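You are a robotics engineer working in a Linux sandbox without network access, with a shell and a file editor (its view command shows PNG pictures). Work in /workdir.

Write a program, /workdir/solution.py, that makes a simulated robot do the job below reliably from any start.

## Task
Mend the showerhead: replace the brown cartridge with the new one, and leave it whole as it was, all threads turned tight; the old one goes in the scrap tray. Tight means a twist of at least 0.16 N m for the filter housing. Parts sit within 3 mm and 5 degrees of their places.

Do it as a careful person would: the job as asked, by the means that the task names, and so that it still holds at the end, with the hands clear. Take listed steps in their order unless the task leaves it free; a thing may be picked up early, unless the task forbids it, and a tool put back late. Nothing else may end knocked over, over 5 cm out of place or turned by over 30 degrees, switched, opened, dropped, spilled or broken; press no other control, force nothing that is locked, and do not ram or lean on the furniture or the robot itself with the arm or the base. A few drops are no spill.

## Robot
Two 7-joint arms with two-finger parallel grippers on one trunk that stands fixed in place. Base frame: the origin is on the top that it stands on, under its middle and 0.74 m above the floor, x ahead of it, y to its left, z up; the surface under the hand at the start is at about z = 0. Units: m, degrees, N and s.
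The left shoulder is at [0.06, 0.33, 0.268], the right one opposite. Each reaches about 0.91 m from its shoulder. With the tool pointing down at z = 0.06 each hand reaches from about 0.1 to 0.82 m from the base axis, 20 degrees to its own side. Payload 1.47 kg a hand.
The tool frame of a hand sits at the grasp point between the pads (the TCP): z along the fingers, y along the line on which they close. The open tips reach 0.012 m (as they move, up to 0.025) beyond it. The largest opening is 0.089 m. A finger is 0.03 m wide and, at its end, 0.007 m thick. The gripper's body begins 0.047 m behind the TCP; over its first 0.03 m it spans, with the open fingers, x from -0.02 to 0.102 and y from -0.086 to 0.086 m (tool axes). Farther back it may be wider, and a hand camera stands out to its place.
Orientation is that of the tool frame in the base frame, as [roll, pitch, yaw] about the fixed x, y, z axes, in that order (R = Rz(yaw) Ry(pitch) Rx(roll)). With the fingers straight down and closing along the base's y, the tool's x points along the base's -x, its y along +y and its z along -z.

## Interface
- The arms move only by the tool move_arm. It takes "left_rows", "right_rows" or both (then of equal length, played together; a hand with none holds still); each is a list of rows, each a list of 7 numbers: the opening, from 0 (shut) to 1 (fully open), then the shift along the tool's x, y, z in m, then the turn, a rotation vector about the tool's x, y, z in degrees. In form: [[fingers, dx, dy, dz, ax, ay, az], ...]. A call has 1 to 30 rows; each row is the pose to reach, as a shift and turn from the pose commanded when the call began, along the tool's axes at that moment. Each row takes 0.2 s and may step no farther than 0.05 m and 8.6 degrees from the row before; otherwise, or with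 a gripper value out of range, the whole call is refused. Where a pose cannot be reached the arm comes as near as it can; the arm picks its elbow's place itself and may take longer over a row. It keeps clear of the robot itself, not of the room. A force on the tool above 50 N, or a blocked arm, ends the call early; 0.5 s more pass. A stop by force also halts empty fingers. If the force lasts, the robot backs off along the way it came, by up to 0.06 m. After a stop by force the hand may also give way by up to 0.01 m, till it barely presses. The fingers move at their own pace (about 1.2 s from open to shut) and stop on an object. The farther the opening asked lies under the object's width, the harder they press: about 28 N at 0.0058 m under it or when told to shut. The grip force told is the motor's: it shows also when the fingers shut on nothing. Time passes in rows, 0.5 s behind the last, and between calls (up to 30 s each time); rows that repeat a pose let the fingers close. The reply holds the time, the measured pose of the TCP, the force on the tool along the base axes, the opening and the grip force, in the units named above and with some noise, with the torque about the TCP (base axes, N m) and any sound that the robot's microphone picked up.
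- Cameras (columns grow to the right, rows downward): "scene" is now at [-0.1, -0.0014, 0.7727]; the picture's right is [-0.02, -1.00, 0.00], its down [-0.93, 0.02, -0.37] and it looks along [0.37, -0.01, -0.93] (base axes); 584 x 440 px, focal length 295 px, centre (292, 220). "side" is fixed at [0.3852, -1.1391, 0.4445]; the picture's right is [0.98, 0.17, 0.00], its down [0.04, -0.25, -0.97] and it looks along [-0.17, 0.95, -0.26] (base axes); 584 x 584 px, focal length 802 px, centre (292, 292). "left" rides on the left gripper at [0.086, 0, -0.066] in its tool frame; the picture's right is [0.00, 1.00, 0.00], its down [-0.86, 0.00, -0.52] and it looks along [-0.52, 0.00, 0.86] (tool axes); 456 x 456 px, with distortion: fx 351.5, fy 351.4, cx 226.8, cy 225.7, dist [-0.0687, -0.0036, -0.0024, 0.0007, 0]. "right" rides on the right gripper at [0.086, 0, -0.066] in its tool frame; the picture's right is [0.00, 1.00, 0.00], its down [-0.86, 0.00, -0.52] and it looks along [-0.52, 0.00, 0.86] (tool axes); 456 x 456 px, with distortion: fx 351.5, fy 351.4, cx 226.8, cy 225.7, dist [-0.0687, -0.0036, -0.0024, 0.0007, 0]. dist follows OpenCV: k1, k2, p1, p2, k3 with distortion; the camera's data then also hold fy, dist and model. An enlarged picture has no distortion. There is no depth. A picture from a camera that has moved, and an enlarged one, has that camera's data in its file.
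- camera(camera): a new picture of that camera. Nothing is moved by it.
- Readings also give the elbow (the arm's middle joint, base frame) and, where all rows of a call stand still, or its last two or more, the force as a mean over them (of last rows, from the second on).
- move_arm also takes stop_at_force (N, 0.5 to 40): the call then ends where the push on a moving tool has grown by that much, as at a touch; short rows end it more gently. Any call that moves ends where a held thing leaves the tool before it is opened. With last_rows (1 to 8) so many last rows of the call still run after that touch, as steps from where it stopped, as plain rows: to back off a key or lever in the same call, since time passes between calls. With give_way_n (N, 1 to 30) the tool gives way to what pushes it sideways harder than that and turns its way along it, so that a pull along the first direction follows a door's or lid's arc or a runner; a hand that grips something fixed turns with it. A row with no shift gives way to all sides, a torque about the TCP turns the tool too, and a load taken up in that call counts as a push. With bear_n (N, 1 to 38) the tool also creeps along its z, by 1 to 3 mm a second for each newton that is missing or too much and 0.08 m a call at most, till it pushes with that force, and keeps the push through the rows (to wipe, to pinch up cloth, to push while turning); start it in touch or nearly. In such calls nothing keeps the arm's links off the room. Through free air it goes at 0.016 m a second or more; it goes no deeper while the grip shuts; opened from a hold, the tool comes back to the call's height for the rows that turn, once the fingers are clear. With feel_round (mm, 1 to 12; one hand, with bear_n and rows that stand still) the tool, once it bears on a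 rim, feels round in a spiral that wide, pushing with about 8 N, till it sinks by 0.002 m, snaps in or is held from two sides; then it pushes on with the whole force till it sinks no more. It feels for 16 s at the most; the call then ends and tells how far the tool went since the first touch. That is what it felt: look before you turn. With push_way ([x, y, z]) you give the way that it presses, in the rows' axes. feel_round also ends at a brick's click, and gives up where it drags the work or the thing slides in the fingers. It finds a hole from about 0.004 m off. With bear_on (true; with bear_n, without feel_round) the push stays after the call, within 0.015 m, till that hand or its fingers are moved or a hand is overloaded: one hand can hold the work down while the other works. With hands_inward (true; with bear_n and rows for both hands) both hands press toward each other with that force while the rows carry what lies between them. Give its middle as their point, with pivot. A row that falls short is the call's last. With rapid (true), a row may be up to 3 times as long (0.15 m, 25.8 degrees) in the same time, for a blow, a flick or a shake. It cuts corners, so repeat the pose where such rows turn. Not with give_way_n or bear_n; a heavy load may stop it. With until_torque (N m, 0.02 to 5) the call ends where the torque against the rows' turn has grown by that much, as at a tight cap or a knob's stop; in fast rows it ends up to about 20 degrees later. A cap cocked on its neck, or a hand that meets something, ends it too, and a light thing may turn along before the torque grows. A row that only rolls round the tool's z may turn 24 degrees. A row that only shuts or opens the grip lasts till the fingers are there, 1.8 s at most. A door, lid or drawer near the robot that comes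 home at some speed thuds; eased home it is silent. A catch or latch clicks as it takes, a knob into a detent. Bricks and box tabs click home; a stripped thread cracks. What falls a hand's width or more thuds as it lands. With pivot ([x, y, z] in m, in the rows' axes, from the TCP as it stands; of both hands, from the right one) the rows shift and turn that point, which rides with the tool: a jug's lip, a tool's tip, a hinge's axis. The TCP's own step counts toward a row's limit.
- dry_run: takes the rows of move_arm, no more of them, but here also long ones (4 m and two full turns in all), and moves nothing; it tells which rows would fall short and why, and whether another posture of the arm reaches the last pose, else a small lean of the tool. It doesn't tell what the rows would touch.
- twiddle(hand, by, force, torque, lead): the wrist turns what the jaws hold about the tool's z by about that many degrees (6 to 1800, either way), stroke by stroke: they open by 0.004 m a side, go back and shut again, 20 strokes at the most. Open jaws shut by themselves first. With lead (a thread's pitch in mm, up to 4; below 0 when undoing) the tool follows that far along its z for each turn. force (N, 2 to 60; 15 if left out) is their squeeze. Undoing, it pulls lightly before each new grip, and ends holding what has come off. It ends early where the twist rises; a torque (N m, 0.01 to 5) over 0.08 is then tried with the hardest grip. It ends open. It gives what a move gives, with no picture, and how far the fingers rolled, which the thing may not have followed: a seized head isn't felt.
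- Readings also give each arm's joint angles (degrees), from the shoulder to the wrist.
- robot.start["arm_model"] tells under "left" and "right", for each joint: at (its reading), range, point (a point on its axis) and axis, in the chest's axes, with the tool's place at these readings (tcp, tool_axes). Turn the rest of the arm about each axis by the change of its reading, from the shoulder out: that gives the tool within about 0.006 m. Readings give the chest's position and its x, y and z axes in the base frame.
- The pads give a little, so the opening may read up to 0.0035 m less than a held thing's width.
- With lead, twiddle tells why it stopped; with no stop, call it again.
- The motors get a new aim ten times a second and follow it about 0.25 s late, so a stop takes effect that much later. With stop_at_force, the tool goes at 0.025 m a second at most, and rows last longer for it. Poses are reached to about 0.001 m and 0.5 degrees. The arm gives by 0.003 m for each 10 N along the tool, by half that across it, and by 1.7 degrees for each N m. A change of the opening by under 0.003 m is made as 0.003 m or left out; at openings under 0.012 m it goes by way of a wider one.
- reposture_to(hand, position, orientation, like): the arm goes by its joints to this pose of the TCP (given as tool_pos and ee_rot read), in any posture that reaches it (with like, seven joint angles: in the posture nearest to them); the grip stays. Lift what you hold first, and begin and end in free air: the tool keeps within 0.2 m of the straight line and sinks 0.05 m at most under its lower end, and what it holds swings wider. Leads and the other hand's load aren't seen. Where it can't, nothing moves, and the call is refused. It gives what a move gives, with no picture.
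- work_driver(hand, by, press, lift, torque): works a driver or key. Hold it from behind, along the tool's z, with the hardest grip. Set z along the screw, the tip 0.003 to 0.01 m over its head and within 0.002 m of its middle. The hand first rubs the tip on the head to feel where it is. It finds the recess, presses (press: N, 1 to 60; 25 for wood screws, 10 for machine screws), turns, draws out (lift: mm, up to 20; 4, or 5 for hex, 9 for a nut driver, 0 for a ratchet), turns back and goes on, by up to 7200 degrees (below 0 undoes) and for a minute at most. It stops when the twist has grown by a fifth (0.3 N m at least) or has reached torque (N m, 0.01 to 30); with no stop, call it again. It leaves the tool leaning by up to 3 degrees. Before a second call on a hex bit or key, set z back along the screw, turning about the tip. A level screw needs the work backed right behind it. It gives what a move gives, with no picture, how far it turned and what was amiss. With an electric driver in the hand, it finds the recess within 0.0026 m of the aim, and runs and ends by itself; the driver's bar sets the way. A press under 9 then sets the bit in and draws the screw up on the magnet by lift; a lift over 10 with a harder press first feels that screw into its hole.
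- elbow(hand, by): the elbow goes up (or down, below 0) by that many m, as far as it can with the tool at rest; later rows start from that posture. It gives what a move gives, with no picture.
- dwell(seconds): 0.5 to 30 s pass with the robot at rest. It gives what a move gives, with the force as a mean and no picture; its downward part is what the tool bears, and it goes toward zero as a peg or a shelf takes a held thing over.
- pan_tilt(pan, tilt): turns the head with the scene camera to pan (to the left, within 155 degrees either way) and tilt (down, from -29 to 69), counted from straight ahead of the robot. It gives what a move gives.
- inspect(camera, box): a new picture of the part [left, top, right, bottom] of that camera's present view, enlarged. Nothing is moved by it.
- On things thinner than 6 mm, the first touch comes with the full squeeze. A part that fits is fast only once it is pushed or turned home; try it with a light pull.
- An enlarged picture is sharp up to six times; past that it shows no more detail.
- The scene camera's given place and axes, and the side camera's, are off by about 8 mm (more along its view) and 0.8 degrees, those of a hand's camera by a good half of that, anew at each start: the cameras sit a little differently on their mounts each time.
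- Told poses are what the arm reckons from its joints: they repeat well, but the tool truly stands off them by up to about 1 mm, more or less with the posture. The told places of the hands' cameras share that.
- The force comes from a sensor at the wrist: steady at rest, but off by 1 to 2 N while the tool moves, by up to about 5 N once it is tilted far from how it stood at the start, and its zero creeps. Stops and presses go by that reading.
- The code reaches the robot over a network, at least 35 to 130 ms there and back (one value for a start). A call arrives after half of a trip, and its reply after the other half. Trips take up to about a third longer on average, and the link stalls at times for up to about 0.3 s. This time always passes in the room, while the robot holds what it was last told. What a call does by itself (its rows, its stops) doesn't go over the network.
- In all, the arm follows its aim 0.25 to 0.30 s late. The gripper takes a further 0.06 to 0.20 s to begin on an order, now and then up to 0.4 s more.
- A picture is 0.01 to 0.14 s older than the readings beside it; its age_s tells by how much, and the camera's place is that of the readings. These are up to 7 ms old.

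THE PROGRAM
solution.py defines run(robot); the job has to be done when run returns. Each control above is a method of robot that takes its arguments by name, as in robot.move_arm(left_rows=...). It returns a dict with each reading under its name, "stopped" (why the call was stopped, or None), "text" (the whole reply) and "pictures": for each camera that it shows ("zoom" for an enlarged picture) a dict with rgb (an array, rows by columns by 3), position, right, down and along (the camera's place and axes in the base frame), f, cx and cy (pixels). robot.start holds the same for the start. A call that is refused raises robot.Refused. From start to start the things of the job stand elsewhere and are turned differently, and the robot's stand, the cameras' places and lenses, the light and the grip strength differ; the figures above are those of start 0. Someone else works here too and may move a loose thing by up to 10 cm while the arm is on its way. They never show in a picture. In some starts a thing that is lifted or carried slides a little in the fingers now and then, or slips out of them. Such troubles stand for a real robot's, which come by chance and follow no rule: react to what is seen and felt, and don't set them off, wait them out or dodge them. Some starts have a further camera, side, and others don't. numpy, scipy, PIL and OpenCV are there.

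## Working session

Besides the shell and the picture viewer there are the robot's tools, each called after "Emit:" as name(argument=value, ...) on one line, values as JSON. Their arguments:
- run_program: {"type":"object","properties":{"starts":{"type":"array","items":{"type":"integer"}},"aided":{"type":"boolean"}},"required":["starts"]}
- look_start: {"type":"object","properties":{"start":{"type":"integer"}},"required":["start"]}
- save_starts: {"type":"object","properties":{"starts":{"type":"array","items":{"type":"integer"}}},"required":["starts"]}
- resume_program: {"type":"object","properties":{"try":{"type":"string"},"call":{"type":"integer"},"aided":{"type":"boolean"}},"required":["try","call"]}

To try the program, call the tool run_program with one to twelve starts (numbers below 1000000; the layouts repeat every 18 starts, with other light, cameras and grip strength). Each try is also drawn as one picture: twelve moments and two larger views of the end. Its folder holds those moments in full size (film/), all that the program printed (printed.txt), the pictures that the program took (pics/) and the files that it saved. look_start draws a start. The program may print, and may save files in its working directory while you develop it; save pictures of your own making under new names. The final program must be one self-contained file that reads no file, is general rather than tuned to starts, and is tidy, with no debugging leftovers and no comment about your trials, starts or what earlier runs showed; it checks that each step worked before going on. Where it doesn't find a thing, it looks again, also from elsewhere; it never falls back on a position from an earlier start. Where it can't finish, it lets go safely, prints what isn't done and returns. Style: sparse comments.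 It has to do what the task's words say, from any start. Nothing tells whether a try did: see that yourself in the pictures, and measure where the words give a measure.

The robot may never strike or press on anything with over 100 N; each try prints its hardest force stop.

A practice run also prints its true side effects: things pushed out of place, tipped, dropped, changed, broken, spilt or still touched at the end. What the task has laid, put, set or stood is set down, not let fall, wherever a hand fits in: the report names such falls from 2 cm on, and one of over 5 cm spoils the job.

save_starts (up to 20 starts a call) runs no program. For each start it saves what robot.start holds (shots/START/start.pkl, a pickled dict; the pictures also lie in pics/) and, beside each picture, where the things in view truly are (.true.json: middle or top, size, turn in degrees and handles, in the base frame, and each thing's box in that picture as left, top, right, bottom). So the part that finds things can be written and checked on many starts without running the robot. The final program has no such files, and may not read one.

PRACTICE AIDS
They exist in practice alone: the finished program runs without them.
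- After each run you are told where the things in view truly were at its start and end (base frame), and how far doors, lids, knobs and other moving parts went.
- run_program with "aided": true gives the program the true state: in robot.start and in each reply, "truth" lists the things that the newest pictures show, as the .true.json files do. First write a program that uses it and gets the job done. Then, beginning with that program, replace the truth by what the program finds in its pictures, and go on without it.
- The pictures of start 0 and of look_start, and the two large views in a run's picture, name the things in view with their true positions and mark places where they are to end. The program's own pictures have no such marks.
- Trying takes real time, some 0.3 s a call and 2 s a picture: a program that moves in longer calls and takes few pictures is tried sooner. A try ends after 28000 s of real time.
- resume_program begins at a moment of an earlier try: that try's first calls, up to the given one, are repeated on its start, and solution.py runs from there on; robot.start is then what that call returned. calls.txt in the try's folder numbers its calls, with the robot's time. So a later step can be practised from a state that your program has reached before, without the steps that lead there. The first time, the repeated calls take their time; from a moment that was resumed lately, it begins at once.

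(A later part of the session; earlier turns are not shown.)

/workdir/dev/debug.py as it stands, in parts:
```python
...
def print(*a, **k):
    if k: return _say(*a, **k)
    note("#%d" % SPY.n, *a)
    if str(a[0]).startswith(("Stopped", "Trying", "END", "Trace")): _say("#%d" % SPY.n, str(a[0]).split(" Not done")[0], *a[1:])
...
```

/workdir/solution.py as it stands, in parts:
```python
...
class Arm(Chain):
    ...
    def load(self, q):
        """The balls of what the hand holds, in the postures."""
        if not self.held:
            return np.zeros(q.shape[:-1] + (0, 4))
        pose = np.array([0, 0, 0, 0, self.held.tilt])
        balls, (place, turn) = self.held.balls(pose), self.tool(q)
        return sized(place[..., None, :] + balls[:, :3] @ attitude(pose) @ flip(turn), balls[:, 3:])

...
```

Emit:
run_program(starts=[224,225,226,227,228,229,230,231,232,233,234,235])

```text
start 224: the program ran to its end; ended at 1113 s after 746 calls; force stops 0; side effects: none; picture: runs/056_start224/film.png
truly, at the start (base frame, m): spray head middle [0.112, 0.174, 0.028], turned -114.0 degrees; new cartridge middle [0.105, -0.004, 0.027], turned 172.0 degrees; filter housing middle [0.112, 0.174, 0.088], turned -114.0 degrees; scrap tray top [0.267, 0.386, 0.004], turned -138.0 degrees; leaflet middle [0.34, -0.036, 0.133], turned -130.0 degrees; pen pot middle [0.491, 0.258, 0.05], turned -142.0 degrees; scrap tray middle [0.267, 0.386, 0.011], turned -138.0 degrees
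truly, at the end (base frame, m): spray head middle [0.11, 0.167, 0.028], turned -18.0 degrees; new cartridge middle [0.11, 0.167, 0.051], turned -109.0 degrees; filter housing middle [0.11, 0.167, 0.088], turned -159.0 degrees; scrap tray top [0.267, 0.386, 0.004], turned -138.0 degrees; pen pot middle [0.491, 0.258, 0.05], turned -142.0 degrees; leaflet middle [0.34, -0.036, 0.133], turned -130.0 degrees; scrap tray middle [0.267, 0.386, 0.011], turned -138.0 degrees; pen pot middle [0.859, 0.315, 0.05], turned -144.0 degrees
Trying again: the hand met something at the new cartridge.
Trying again: the hand met something at the new cartridge.

start 225: the program ran to its end; ended at 755 s after 515 calls; force stops 0; side effects: none; picture: runs/056_start225/film.png
truly, at the start (base frame, m): spray head middle [0.157, -0.002, 0.028], turned 125.0 degrees; new cartridge middle [0.073, 0.169, 0.027], turned 23.0 degrees; filter housing middle [0.157, -0.002, 0.088], turned 125.0 degrees; scrap tray top [0.034, -0.188, 0.004], turned 90.0 degrees
truly, at the end (base frame, m): spray head middle [0.156, -0.004, 0.028], turned 131.0 degrees; new cartridge middle [0.156, -0.004, 0.051], turned 82.0 degrees; filter housing middle [0.156, -0.004, 0.088], turned -104.0 degrees; brown cartridge middle [0.033, -0.188, 0.031], turned 73.0 degrees; scrap tray top [0.034, -0.188, 0.004], turned 90.0 degrees; scrap tray middle [0.034, -0.188, 0.011], turned 90.0 degrees; leaflet middle [-0.204, 0.083, 0.133], turned 86.0 degrees

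start 226: the program ran to its end; ended at 833 s after 593 calls; force stops 0; side effects: none; picture: runs/056_start226/film.png
truly, at the start (base frame, m): spray head middle [0.187, 0.247, 0.028], turned -71.0 degrees; new cartridge middle [0.276, 0.002, 0.027], turned -178.0 degrees; filter housing middle [0.187, 0.247, 0.088], turned -71.0 degrees; scrap tray top [0.21, 0.478, 0.004], turned -102.0 degrees; pen pot middle [0.365, 0.53, 0.05], turned -97.0 degrees; leaflet middle [0.475, 0.18, 0.133], turned -82.0 degrees; scrap tray middle [0.21, 0.478, 0.011], turned -102.0 degrees; pen pot middle [0.585, 0.83, 0.05], turned -99.0 degrees
truly, at the end (base frame, m): spray head middle [0.186, 0.25, 0.028], turned -116.0 degrees; new cartridge middle [0.186, 0.25, 0.051], turned 164.0 degrees; vitamin cartridge middle [0.187, 0.249, 0.084], turned -165.0 degrees; strainer middle [0.186, 0.249, 0.098], turned -172.0 degrees; filter housing middle [0.186, 0.25, 0.088], turned 114.0 degrees; brown cartridge middle [0.21, 0.476, 0.031], turned 16.0 degrees; scrap tray top [0.21, 0.478, 0.004], turned -102.0 degrees; pen pot middle [0.365, 0.53, 0.05], turned -97.0 degrees; pen pot middle [0.585, 0.83, 0.05], turned -99.0 degrees; scrap tray middle [0.21, 0.478, 0.011], turned -102.0 degrees; leaflet middle [0.475, 0.18, 0.133], turned -82.0 degrees

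start 227: the program ran to its end; ended at 806 s after 556 calls; force stops 0; side effects: none; picture: runs/056_start227/film.png
truly, at the start (base frame, m): spray head middle [0.161, -0.027, 0.028], turned -90.0 degrees; new cartridge middle [0.182, -0.245, 0.027], turned -173.0 degrees; filter housing middle [0.161, -0.027, 0.088], turned -90.0 degrees; scrap tray top [0.227, 0.148, 0.004], turned -90.0 degrees; leaflet middle [0.473, -0.22, 0.133], turned -108.0 degrees; pen pot middle [0.365, 0.13, 0.05], turned -97.0 degrees; scrap tray middle [0.227, 0.148, 0.011], turned -90.0 degrees
truly, at the end (base frame, m): spray head middle [0.157, -0.028, 0.028], turned -100.0 degrees; new cartridge middle [0.157, -0.027, 0.051], turned 162.0 degrees; filter housing middle [0.157, -0.028, 0.088], turned 53.0 degrees; brown cartridge middle [0.227, 0.145, 0.031], turned -51.0 degrees; scrap tray top [0.227, 0.148, 0.004], turned -90.0 degrees; leaflet middle [0.473, -0.22, 0.133], turned -108.0 degrees; scrap tray middle [0.227, 0.148, 0.011], turned -90.0 degrees; pen pot middle [0.365, 0.13, 0.05], turned -97.0 degrees
Trying again: the two hands did not get to the brown cartridge.

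start 228: the program ran to its end; ended at 923 s after 650 calls; force stops 0; side effects: none; picture: runs/056_start228/film.png
truly, at the start (base frame, m): spray head middle [0.123, 0.178, 0.028], turned -9.0 degrees; new cartridge middle [0.248, 0.201, 0.027], turned -72.0 degrees; filter housing middle [0.123, 0.178, 0.088], turned -9.0 degrees; scrap tray top [0.204, 0.461, 0.004], turned -130.0 degrees; leaflet middle [0.439, 0.206, 0.133], turned -97.0 degrees; pen pot middle [0.365, 0.53, 0.05], turned -97.0 degrees; scrap tray middle [0.204, 0.461, 0.011], turned -130.0 degrees
truly, at the end (base frame, m): spray head middle [0.126, 0.178, 0.028], turned 36.0 degrees; new cartridge middle [0.126, 0.178, 0.051], turned -47.0 degrees; vitamin cartridge middle [0.126, 0.178, 0.084], turned 1.0 degrees; strainer middle [0.126, 0.178, 0.098], turned 2.0 degrees; filter housing middle [0.126, 0.178, 0.088], turned 98.0 degrees; brown cartridge middle [0.205, 0.462, 0.031], turned -39.0 degrees; scrap tray top [0.204, 0.461, 0.004], turned -130.0 degrees; leaflet middle [0.439, 0.206, 0.133], turned -97.0 degrees; scrap tray middle [0.204, 0.461, 0.011], turned -130.0 degrees
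Trying again: the new cartridge has moved.

start 229: the program ran to its end; ended at 850 s after 602 calls; force stops 0; side effects: none; picture: runs/056_start229/film.png
truly, at the start (base frame, m): spray head middle [0.195, -0.346, 0.028], turned -107.0 degrees; new cartridge middle [0.2, -0.459, 0.027], turned -6.0 degrees; filter housing middle [0.195, -0.346, 0.088], turned -107.0 degrees; scrap tray top [0.136, -0.121, 0.004], turned 12.0 degrees; pen pot middle [0.365, 0.03, 0.05], turned -97.0 degrees; leaflet middle [0.459, -0.3, 0.133], turned -107.0 degrees; scrap tray middle [0.136, -0.121, 0.011], turned 12.0 degrees
truly, at the end (base frame, m): spray head middle [0.195, -0.351, 0.028], turned -84.0 degrees; new cartridge middle [0.195, -0.351, 0.051], turned -22.0 degrees; filter housing middle [0.195, -0.351, 0.088], turned 22.0 degrees; brown cartridge middle [0.137, -0.123, 0.031], turned 27.0 degrees; scrap tray top [0.136, -0.121, 0.004], turned 12.0 degrees; leaflet middle [0.459, -0.3, 0.133], turned -107.0 degrees; scrap tray middle [0.136, -0.121, 0.011], turned 12.0 degrees; face tissues box middle [0.585, -0.83, 0.06], turned -81.0 degrees

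start 230: the program ran to its end; ended at 938 s after 659 calls; force stops 0; side effects: none; picture: runs/056_start230/film.png
truly, at the start (base frame, m): spray head middle [0.207, 0.291, 0.028], turned -72.0 degrees; new cartridge middle [0.241, 0.042, 0.027], turned 40.0 degrees; filter housing middle [0.207, 0.291, 0.088], turned -72.0 degrees; scrap tray top [0.109, 0.541, 0.004], turned -84.0 degrees; leaflet middle [0.434, 0.245, 0.133], turned -89.0 degrees; scrap tray middle [0.109, 0.541, 0.011], turned -84.0 degrees; pen pot middle [0.365, 0.53, 0.05], turned -97.0 degrees
truly, at the end (base frame, m): spray head middle [0.199, 0.285, 0.028], turned -66.0 degrees; new cartridge middle [0.199, 0.285, 0.051], turned 52.0 degrees; filter housing middle [0.199, 0.285, 0.088], turned -168.0 degrees; brown cartridge middle [0.11, 0.54, 0.031], turned -148.0 degrees; scrap tray top [0.109, 0.541, 0.004], turned -84.0 degrees; leaflet middle [0.434, 0.245, 0.133], turned -89.0 degrees; pen pot middle [0.365, 0.53, 0.05], turned -97.0 degrees; scrap tray middle [0.109, 0.541, 0.011], turned -84.0 degrees
Trying again: the brown cartridge has moved.

start 231: the program ran to its end; ended at 948 s after 636 calls; force stops 0; side effects: none; picture: runs/056_start231/film.png
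truly, at the start (base frame, m): spray head middle [0.169, 0.213, 0.028], turned -11.0 degrees; new cartridge middle [0.177, -0.042, 0.027], turned 136.0 degrees; filter housing middle [0.169, 0.213, 0.088], turned -11.0 degrees; scrap tray top [0.103, 0.554, 0.004], turned -59.0 degrees; leaflet middle [0.398, 0.243, 0.133], turned -80.0 degrees; pen pot middle [0.365, 0.53, 0.05], turned -97.0 degrees; scrap tray middle [0.103, 0.554, 0.011], turned -59.0 degrees
truly, at the end (base frame, m): spray head middle [0.172, 0.219, 0.028], turned 43.0 degrees; new cartridge middle [0.172, 0.219, 0.051], turned -103.0 degrees; filter housing middle [0.172, 0.219, 0.088], turned -167.0 degrees; brown cartridge middle [0.103, 0.555, 0.031], turned 47.0 degrees; scrap tray top [0.103, 0.554, 0.004], turned -59.0 degrees; leaflet middle [0.398, 0.243, 0.133], turned -80.0 degrees; pen pot middle [0.365, 0.53, 0.05], turned -97.0 degrees; scrap tray middle [0.103, 0.554, 0.011], turned -59.0 degrees
Trying again: the new cartridge slipped out of the fingers.

start 232: the program ran to its end; ended at 843 s after 613 calls; force stops 0; side effects: none; picture: runs/056_start232/film.png
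truly, at the start (base frame, m): spray head middle [0.214, 0.213, 0.028], turned -123.0 degrees; new cartridge middle [0.158, -0.033, 0.027], turned -68.0 degrees; filter housing middle [0.214, 0.213, 0.088], turned -123.0 degrees; scrap tray top [0.181, 0.484, 0.004], turned -65.0 degrees; pen pot middle [0.365, 0.53, 0.05], turned -97.0 degrees; leaflet middle [0.461, 0.244, 0.133], turned -91.0 degrees; scrap tray middle [0.181, 0.484, 0.011], turned -65.0 degrees; pen pot middle [0.585, 0.83, 0.05], turned -99.0 degrees
truly, at the end (base frame, m): spray head middle [0.212, 0.218, 0.028], turned -126.0 degrees; new cartridge middle [0.212, 0.219, 0.051], turned -53.0 degrees; vitamin cartridge middle [0.213, 0.219, 0.084], turned 161.0 degrees; strainer middle [0.212, 0.218, 0.098], turned 162.0 degrees; filter housing middle [0.212, 0.218, 0.088], turned 69.0 degrees; brown cartridge middle [0.181, 0.482, 0.031], turned 14.0 degrees; scrap tray top [0.181, 0.484, 0.004], turned -65.0 degrees; pen pot middle [0.585, 0.83, 0.05], turned -99.0 degrees; leaflet middle [0.461, 0.244, 0.133], turned -91.0 degrees; pen pot middle [0.365, 0.53, 0.05], turned -97.0 degrees; scrap tray middle [0.181, 0.484, 0.011], turned -65.0 degrees

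start 233: the program ran to its end; ended at 848 s after 586 calls; force stops 0; side effects: none; picture: runs/056_start233/film.png
truly, at the start (base frame, m): spray head middle [0.079, 0.144, 0.028], turned -123.0 degrees; new cartridge middle [0.216, 0.087, 0.027], turned 152.0 degrees; filter housing middle [0.079, 0.144, 0.088], turned -123.0 degrees; leaflet middle [0.474, 0.186, 0.133], turned -89.0 degrees; pen pot middle [0.365, 0.53, 0.05], turned -97.0 degrees; scrap tray middle [0.219, 0.329, 0.011], turned -38.0 degrees; face tissues box middle [0.585, -0.33, 0.06], turned -81.0 degrees
truly, at the end (base frame, m): spray head middle [0.08, 0.144, 0.028], turned -19.0 degrees; new cartridge middle [0.08, 0.144, 0.051], turned 168.0 degrees; filter housing middle [0.08, 0.144, 0.088], turned 102.0 degrees; brown cartridge middle [0.217, 0.332, 0.031], turned 25.0 degrees; scrap tray top [0.219, 0.329, 0.004], turned -38.0 degrees; leaflet middle [0.474, 0.186, 0.133], turned -89.0 degrees; scrap tray middle [0.219, 0.329, 0.011], turned -38.0 degrees

start 234: the program ran to its end; ended at 763 s after 517 calls; force stops 0; side effects: none; picture: runs/056_start234/film.png
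truly, at the start (base frame, m): spray head middle [0.208, -0.071, 0.028], turned -42.0 degrees; new cartridge middle [0.134, -0.234, 0.027], turned -86.0 degrees; filter housing middle [0.208, -0.071, 0.088], turned -42.0 degrees; scrap tray top [0.171, 0.155, 0.004], turned -120.0 degrees; leaflet middle [0.475, -0.182, 0.133], turned -101.0 degrees; pen pot middle [0.365, 0.13, 0.05], turned -97.0 degrees; face tissues box middle [0.585, -0.73, 0.06], turned -81.0 degrees
truly, at the end (base frame, m): spray head middle [0.208, -0.071, 0.028], turned -35.0 degrees; new cartridge middle [0.209, -0.071, 0.051], turned -78.0 degrees; filter housing middle [0.208, -0.071, 0.088], turned 86.0 degrees; brown cartridge middle [0.17, 0.156, 0.031], turned -123.0 degrees; scrap tray top [0.171, 0.155, 0.004], turned -120.0 degrees; leaflet middle [0.475, -0.182, 0.133], turned -101.0 degrees; pen pot middle [0.365, 0.13, 0.05], turned -97.0 degrees; scrap tray middle [0.171, 0.155, 0.011], turned -120.0 degrees; face tissues box middle [0.585, -0.73, 0.06], turned -81.0 degrees
Trying again: the new cartridge has moved.

start 235: the program ran to its end; ended at 994 s after 683 calls; force stops 0; side effects: none; picture: runs/056_start235/film.png
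truly, at the start (base frame, m): spray head middle [0.159, -0.202, 0.028], turned -75.0 degrees; new cartridge middle [0.246, -0.527, 0.027], turned -54.0 degrees; filter housing middle [0.159, -0.202, 0.088], turned -75.0 degrees; scrap tray top [0.171, 0.067, 0.004], turned -119.0 degrees; pen pot middle [0.365, 0.03, 0.05], turned -97.0 degrees; leaflet middle [0.475, -0.295, 0.133], turned -95.0 degrees; scrap tray middle [0.171, 0.067, 0.011], turned -119.0 degrees
truly, at the end (base frame, m): spray head middle [0.162, -0.203, 0.028], turned 75.0 degrees; new cartridge middle [0.163, -0.203, 0.051], turned 171.0 degrees; filter housing middle [0.162, -0.203, 0.088], turned -155.0 degrees; brown cartridge middle [0.172, 0.066, 0.031], turned 23.0 degrees; scrap tray top [0.171, 0.067, 0.004], turned -119.0 degrees; face tissues box middle [0.585, -0.83, 0.06], turned -81.0 degrees; leaflet middle [0.475, -0.295, 0.133], turned -95.0 degrees; scrap tray middle [0.171, 0.067, 0.011], turned -119.0 degrees; pen pot middle [0.365, 0.03, 0.05], turned -97.0 degrees
```

```bash
cd /workdir && cmp solution.py runs/056_start224/solution.py && echo "same file as tried"; grep -l "Stopped" runs/05[56]_*/printed.txt; python - <<'E'
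import cv2,numpy as np,json,glob,os
def pics(run):
    return [(f[:-5]+'.png',json.load(open(f))) for f in sorted(glob.glob(f'runs/{run}/pics/*.json'),key=lambda f:int(os.path.basename(f).split('_')[0]))]
def tile(im,t,s=(300,226)):
    im=cv2.resize(im,s,interpolation=cv2.INTER_AREA); cv2.putText(im,t,(4,14),0,0.5,(0,0,255),2); return im
ends=[tile(cv2.imread(sorted(glob.glob(f'runs/056_start{n}/film/*.png'))[-1]),str(n)) for n in range(224,236)]
print(sorted(os.listdir('runs/056_start224/film'))[-3:])
P=[(f,j) for f,j in pics('056_start224') if j['position'][2]<0.32]
tray=[f for f,j in P if np.linalg.norm(np.array(j['position'][:2])-(0.267,0.386))<0.19][-2:]
new=[f for f,j in P if np.linalg.norm(np.array(j['position'][:2])-(0.105,-0.004))<0.16 and j['position'][2]<0.2][:2]
row=[tile(cv2.imread(f),'224 '+os.path.basename(f)[:-4],(300,300)) for f in (tray+new+tray+tray)[:4]]
cv2.imwrite('tmp/v.png',np.vstack([np.hstack(ends[i:i+4]) for i in (0,4,8)]+[np.hstack(row)]))
E
```

```text
same file as tried
['09_851s.png', '10_995s.png', '11_1113s.png']
```

View /workdir/tmp/v.png

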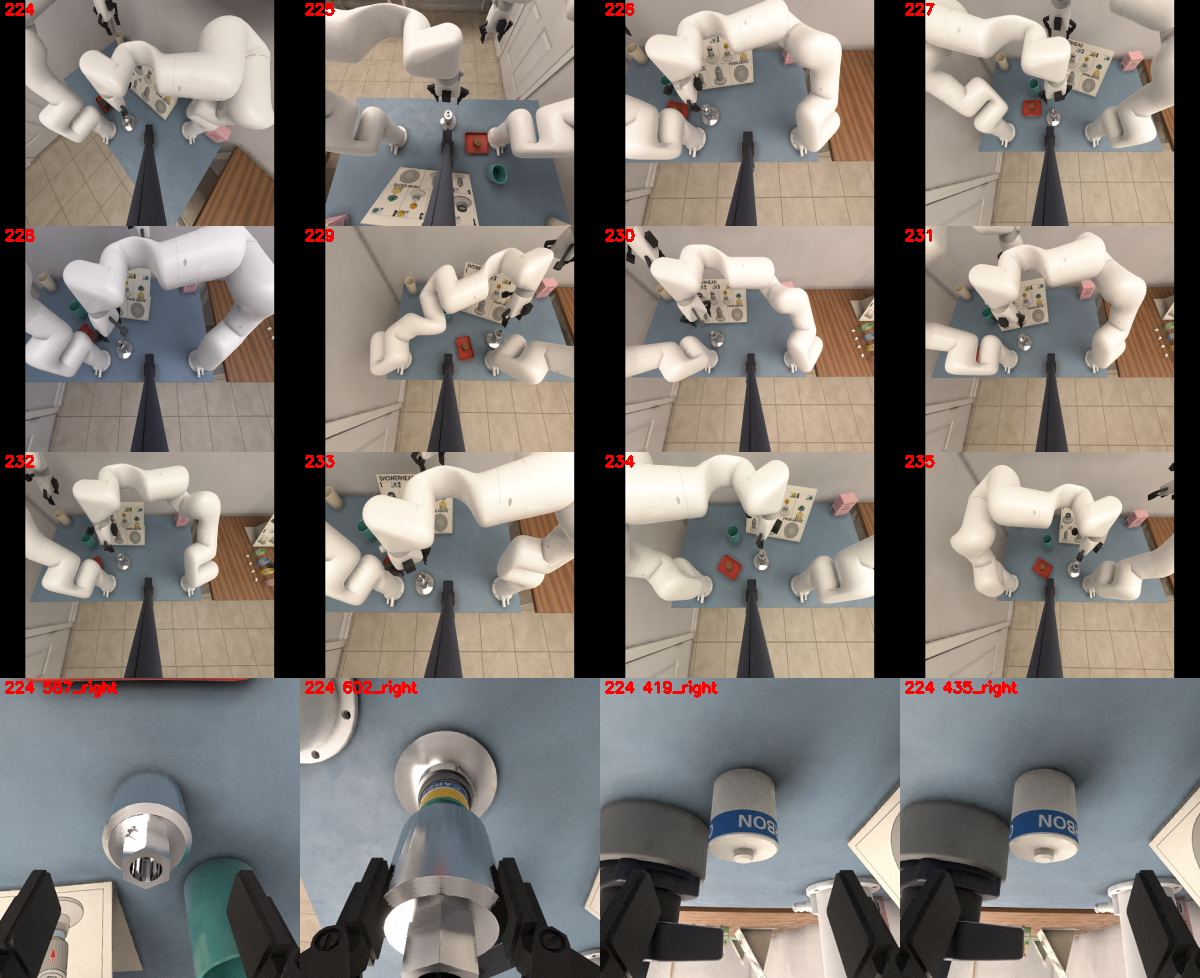

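```bash
cd /workdir; ls runs | tail -20; ls runs/056_start224 runs/056_start224/film; ls runs/056_start224/pics | grep png | tail -60; cat runs/056_start224/printed.txt | tail -40; md5sum solution.py; python -m py_compile solution.py && echo ok
```

```text
054_start218
054_start219
054_start220
054_start221
054_start222
054_start223
055_start208
055_start215
056_start224
056_start225
056_start226
056_start227
056_start228
056_start229
056_start230
056_start231
056_start232
056_start233
056_start234
056_start235
runs/056_start224:
calls.txt
film
film.png
pics
printed.txt
solution.py

runs/056_start224/film:
00_0s.png
01_18s.png
02_52s.png
03_133s.png
04_186s.png
05_261s.png
06_375s.png
07_522s.png
08_690s.png
09_851s.png
10_995s.png
11_1113s.png
000_left.png
000_right.png
000_scene.png
000_side.png
002_scene.png
004_scene.png
006_scene.png
008_scene.png
010_scene.png
017_left.png
021_left.png
028_left.png
031_left.png
037_left.png
043_left.png
049_right.png
059_right.png
064_right.png
267_right.png
271_right.png
300_right.png
310_right.png
314_right.png
336_right.png
348_right.png
393_right.png
407_right.png
414_right.png
419_right.png
431_right.png
435_right.png
447_right.png
450_right.png
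471_right.png
481_right.png
483_right.png
494_right.png
516_right.png
538_right.png
540_right.png
554_right.png
570_right.png
583_right.png
587_right.png
602_right.png
624_right.png
626_right.png
Trying again: the hand met something at the new cartridge.
Trying again: the hand met something at the new cartridge.
69562647ad33a627fbbd3d3294ae9c14  solution.py
ok
```

```bash
cd /workdir; grep -n "tray" solution.py | head -60
```

```text
1:"""Replace the showerhead's brown cartridge with the new one and put the old one in the scrap tray."""
1294:        self.tray = Tray("scrap tray", [(0.088, 0.022)], RED, seat=0.004)
1295:        self.parts = [self.head, self.housing, self.vitamin, self.old, self.new, self.tray]
1395:                  and (part, other) != (self.old, self.tray)]
1398:        others = [other.balls(other.place, other.foot) for other in others if other is not self.tray]
1560:        """Stand the held part on the table or in the tray, and see that it is there."""
1600:        if part.lie is not None and where is self.tray and length(part.place - self.tray.place) < 0.07:
1601:            part.stand(self.tray)
1647:            ("find the parts", lambda: self.survey([self.head, self.tray, self.new])),
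1650:            ("put the brown cartridge in the scrap tray", lambda: self.take_off(self.old, self.pull_out, self.tray)),
```

```bash
cd /workdir; sed -n 1555,1680p solution.py; python - <<'E'
from PIL import Image, ImageDraw
names=['271','300','310','314','336','348','393','407','414']
W=Image.new('RGB',(456*3,456*3))
for i,n in enumerate(names):
    im=Image.open(f'runs/056_start224/pics/{n}_right.png').convert('RGB').resize((456,456))
    ImageDraw.Draw(im).text((5,5),n,fill=(255,255,0))
    W.paste(im,((i%3)*456,(i//3)*456))
W.save('/tmp/tray224.png')
E
cmp solution.py runs/056_start224/solution.py && echo same
```

```text
                return True
            arm.level(landed + 0.004, step=0.002)
        return False

    def set_down(self, arm, where):
        """Stand the held part on the table or in the tray, and see that it is there."""
        held, part = arm.held, arm.held.part
        z = part.foot_on(where) + held.hold
        if not 0 < arm.land(z, 3, np.clip(held.hold - 0.025, 0.006, 0.03)) < z + 0.02:
            return False
        arm.bear(1.5, 0)
        part.stand(where if isinstance(where, Tray) else held.place(arm.pose))
        self.release(arm)
        if not part.base:
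            self.sight(arm, part)
        elif self.find(part, [self.look(arm.side)], near=where.place, reach=0.05) is None:
            raise Trouble(f"the {part.name} does not show in the {where.name}")
        return True

    def release(self, arm):
        arm.held = None
        arm.grip(OPENING)
        arm.level(max(HOVER, arm.pose[2]), step=0.015)
        arm.tare()

    def recover(self):
        """After a mishap: note what has slipped out of the fingers, and take the empty hands up."""
        for arm in self.arms:
            if arm.held and not arm.holds:
                part, arm.held = arm.held.part, None
                if part.place is None:
                    part.fell = arm.place[:2]
            if not arm.held:
                self.release(arm)

    def retrieve(self, part, where):
        """Take up a part that has slipped out of the fingers: by touch if it fell over the head, else by sight."""
        if part is not self.head and part.spot is None and length(part.fell - self.head.place) < 0.03:
            part.stand(self.head)
            with suppress(Missed):
                return self.fetch(part, None)
            part.stand(None)
            self.recover()
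        if part.place is None:
            self.search(part, part.fell, 0.6)
        if part.lie is not None and where is self.tray and length(part.place - self.tray.place) < 0.07:
            part.stand(self.tray)
            return None
        return self.fetch(part, where)

    def persist(self, action, *arguments, tries=10):
        """Do something, and begin it anew after a mishap."""
        self.planner.shunned.clear()
        for left in range(tries - 1, -1, -1):
            try:
                return action(*arguments)
            except Trouble as trouble:
                if not left or isinstance(trouble, (Stuck, Lost)):
                    raise
                print(f"Trying again: {trouble}.")
                self.recover()

    def bring(self, part, where):
        """Take a part onto another, to a place, or with None to any free place."""
        def move():
            arm = next((arm for arm in self.arms if arm.held), None)
            arm = arm or (self.fetch if part.fell is None else self.retrieve)(part, where)
            if not arm:
                return True
            # After an awkward grasp, the part is first stood on the table.
            if where is not None and (part.fell is not None or part.base is where):
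                self.deliver(arm, None)
                return False
            return self.deliver(arm, where)

        if not any(self.persist(move) for _ in range(8)):
            raise Trouble(f"the {part.name} would not go to its place")


# ---------------------------------------------------------------- the job

PITCH, THREAD, TIGHT = 0.003, 1150, 0.26


class Job(Bench):
    def __init__(self, robot):
        super().__init__(robot)
        self.pulling = Grasp(self.old, 0.0605, PULL_TILT, 0.006)
        self.home = self.bench = self.top = None

    def steps(self):
        return [
            ("find the parts", lambda: self.survey([self.head, self.tray, self.new])),
            ("take off the filter housing", lambda: self.take_off(self.housing, self.unscrew, None)),
            ("take off the strainer and the vitamin cartridge", lambda: self.bring(self.vitamin, None)),
            ("put the brown cartridge in the scrap tray", lambda: self.take_off(self.old, self.pull_out, self.tray)),
            ("put in the new cartridge", lambda: self.bring(self.new, self.head)),
            ("press the new cartridge home", lambda: self.persist(self.press_home)),
            ("put back the vitamin cartridge and the strainer", self.put_on_vitamin),
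            ("put on the filter housing", lambda: self.bring(self.housing, self.head)),
            ("screw the filter housing tight", lambda: self.persist(self.screw_on)),
            ("stand the showerhead in its place", self.put_back),
        ]

    def make_room(self):
        """Move the showerhead if the two hands cannot work on it where it stands."""
        head, planner = self.head, self.planner
        if self.bench is not None and length(head.place - self.bench) < 0.015:
            return
        found, best = head.place, (0, None, None)
        grasps = planner.grasps(head)
        planner.reserve(cheapest(ways for _, ways in planner.grasps(self.new)))
        spots = planner.spots(head, lambda places: 2 * length(places - found), *([arm] for arm in self.arms))
        for tried, spot in enumerate(itertools.chain([found], itertools.islice(spots, 40))):
            if best[0] > 0.015 - 0.0005 * tried:
                break
            head.stand(spot)
            pair = planner.pincer(self.pulling)
            turn = pair and planner.turning(spot)
            head.stand(found)
            worth = min(pair[0].ease[0], turn.ease[0], turn.span / 6000) + 0.008 * (tried == 0) if turn else 0
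            if tried and worth > best[0]:
                move = planner.direct(grasps, spot)
                worth = min(worth, move.ease[0] + 0.004) if move else 0
            if worth > best[0]:
                best = worth, spot, pair
same
```

View /tmp/tray224.png

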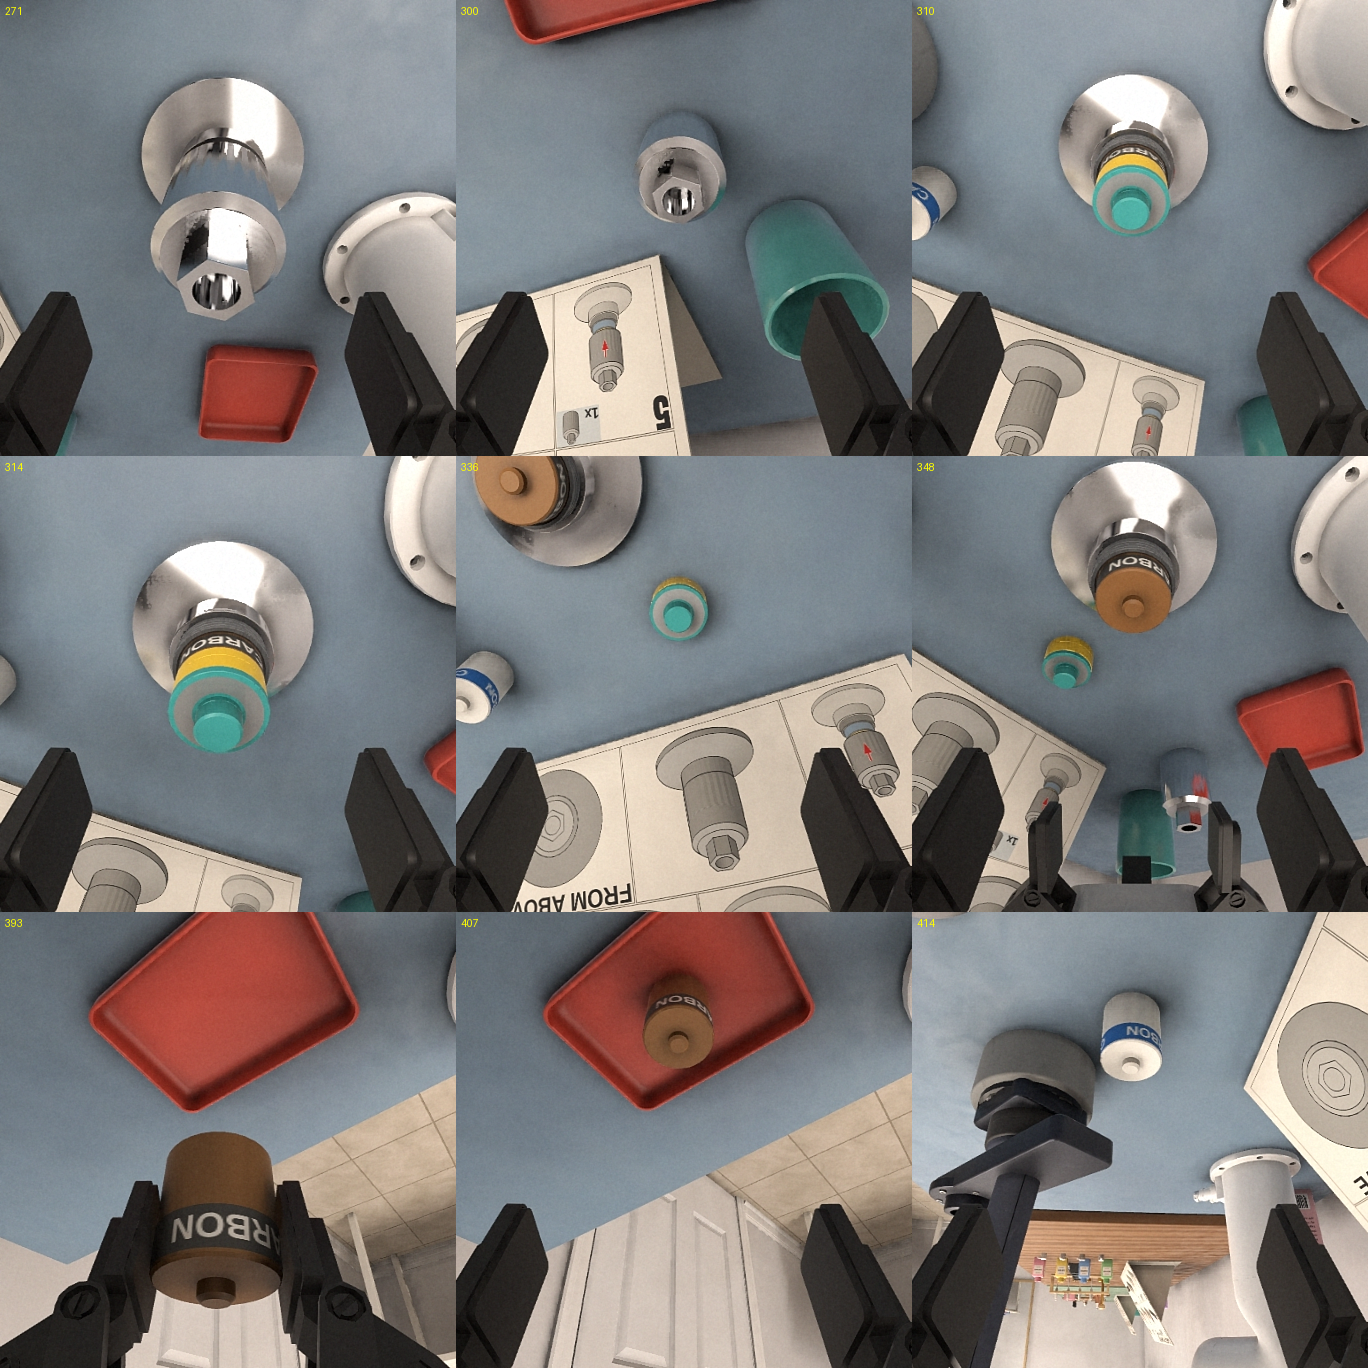

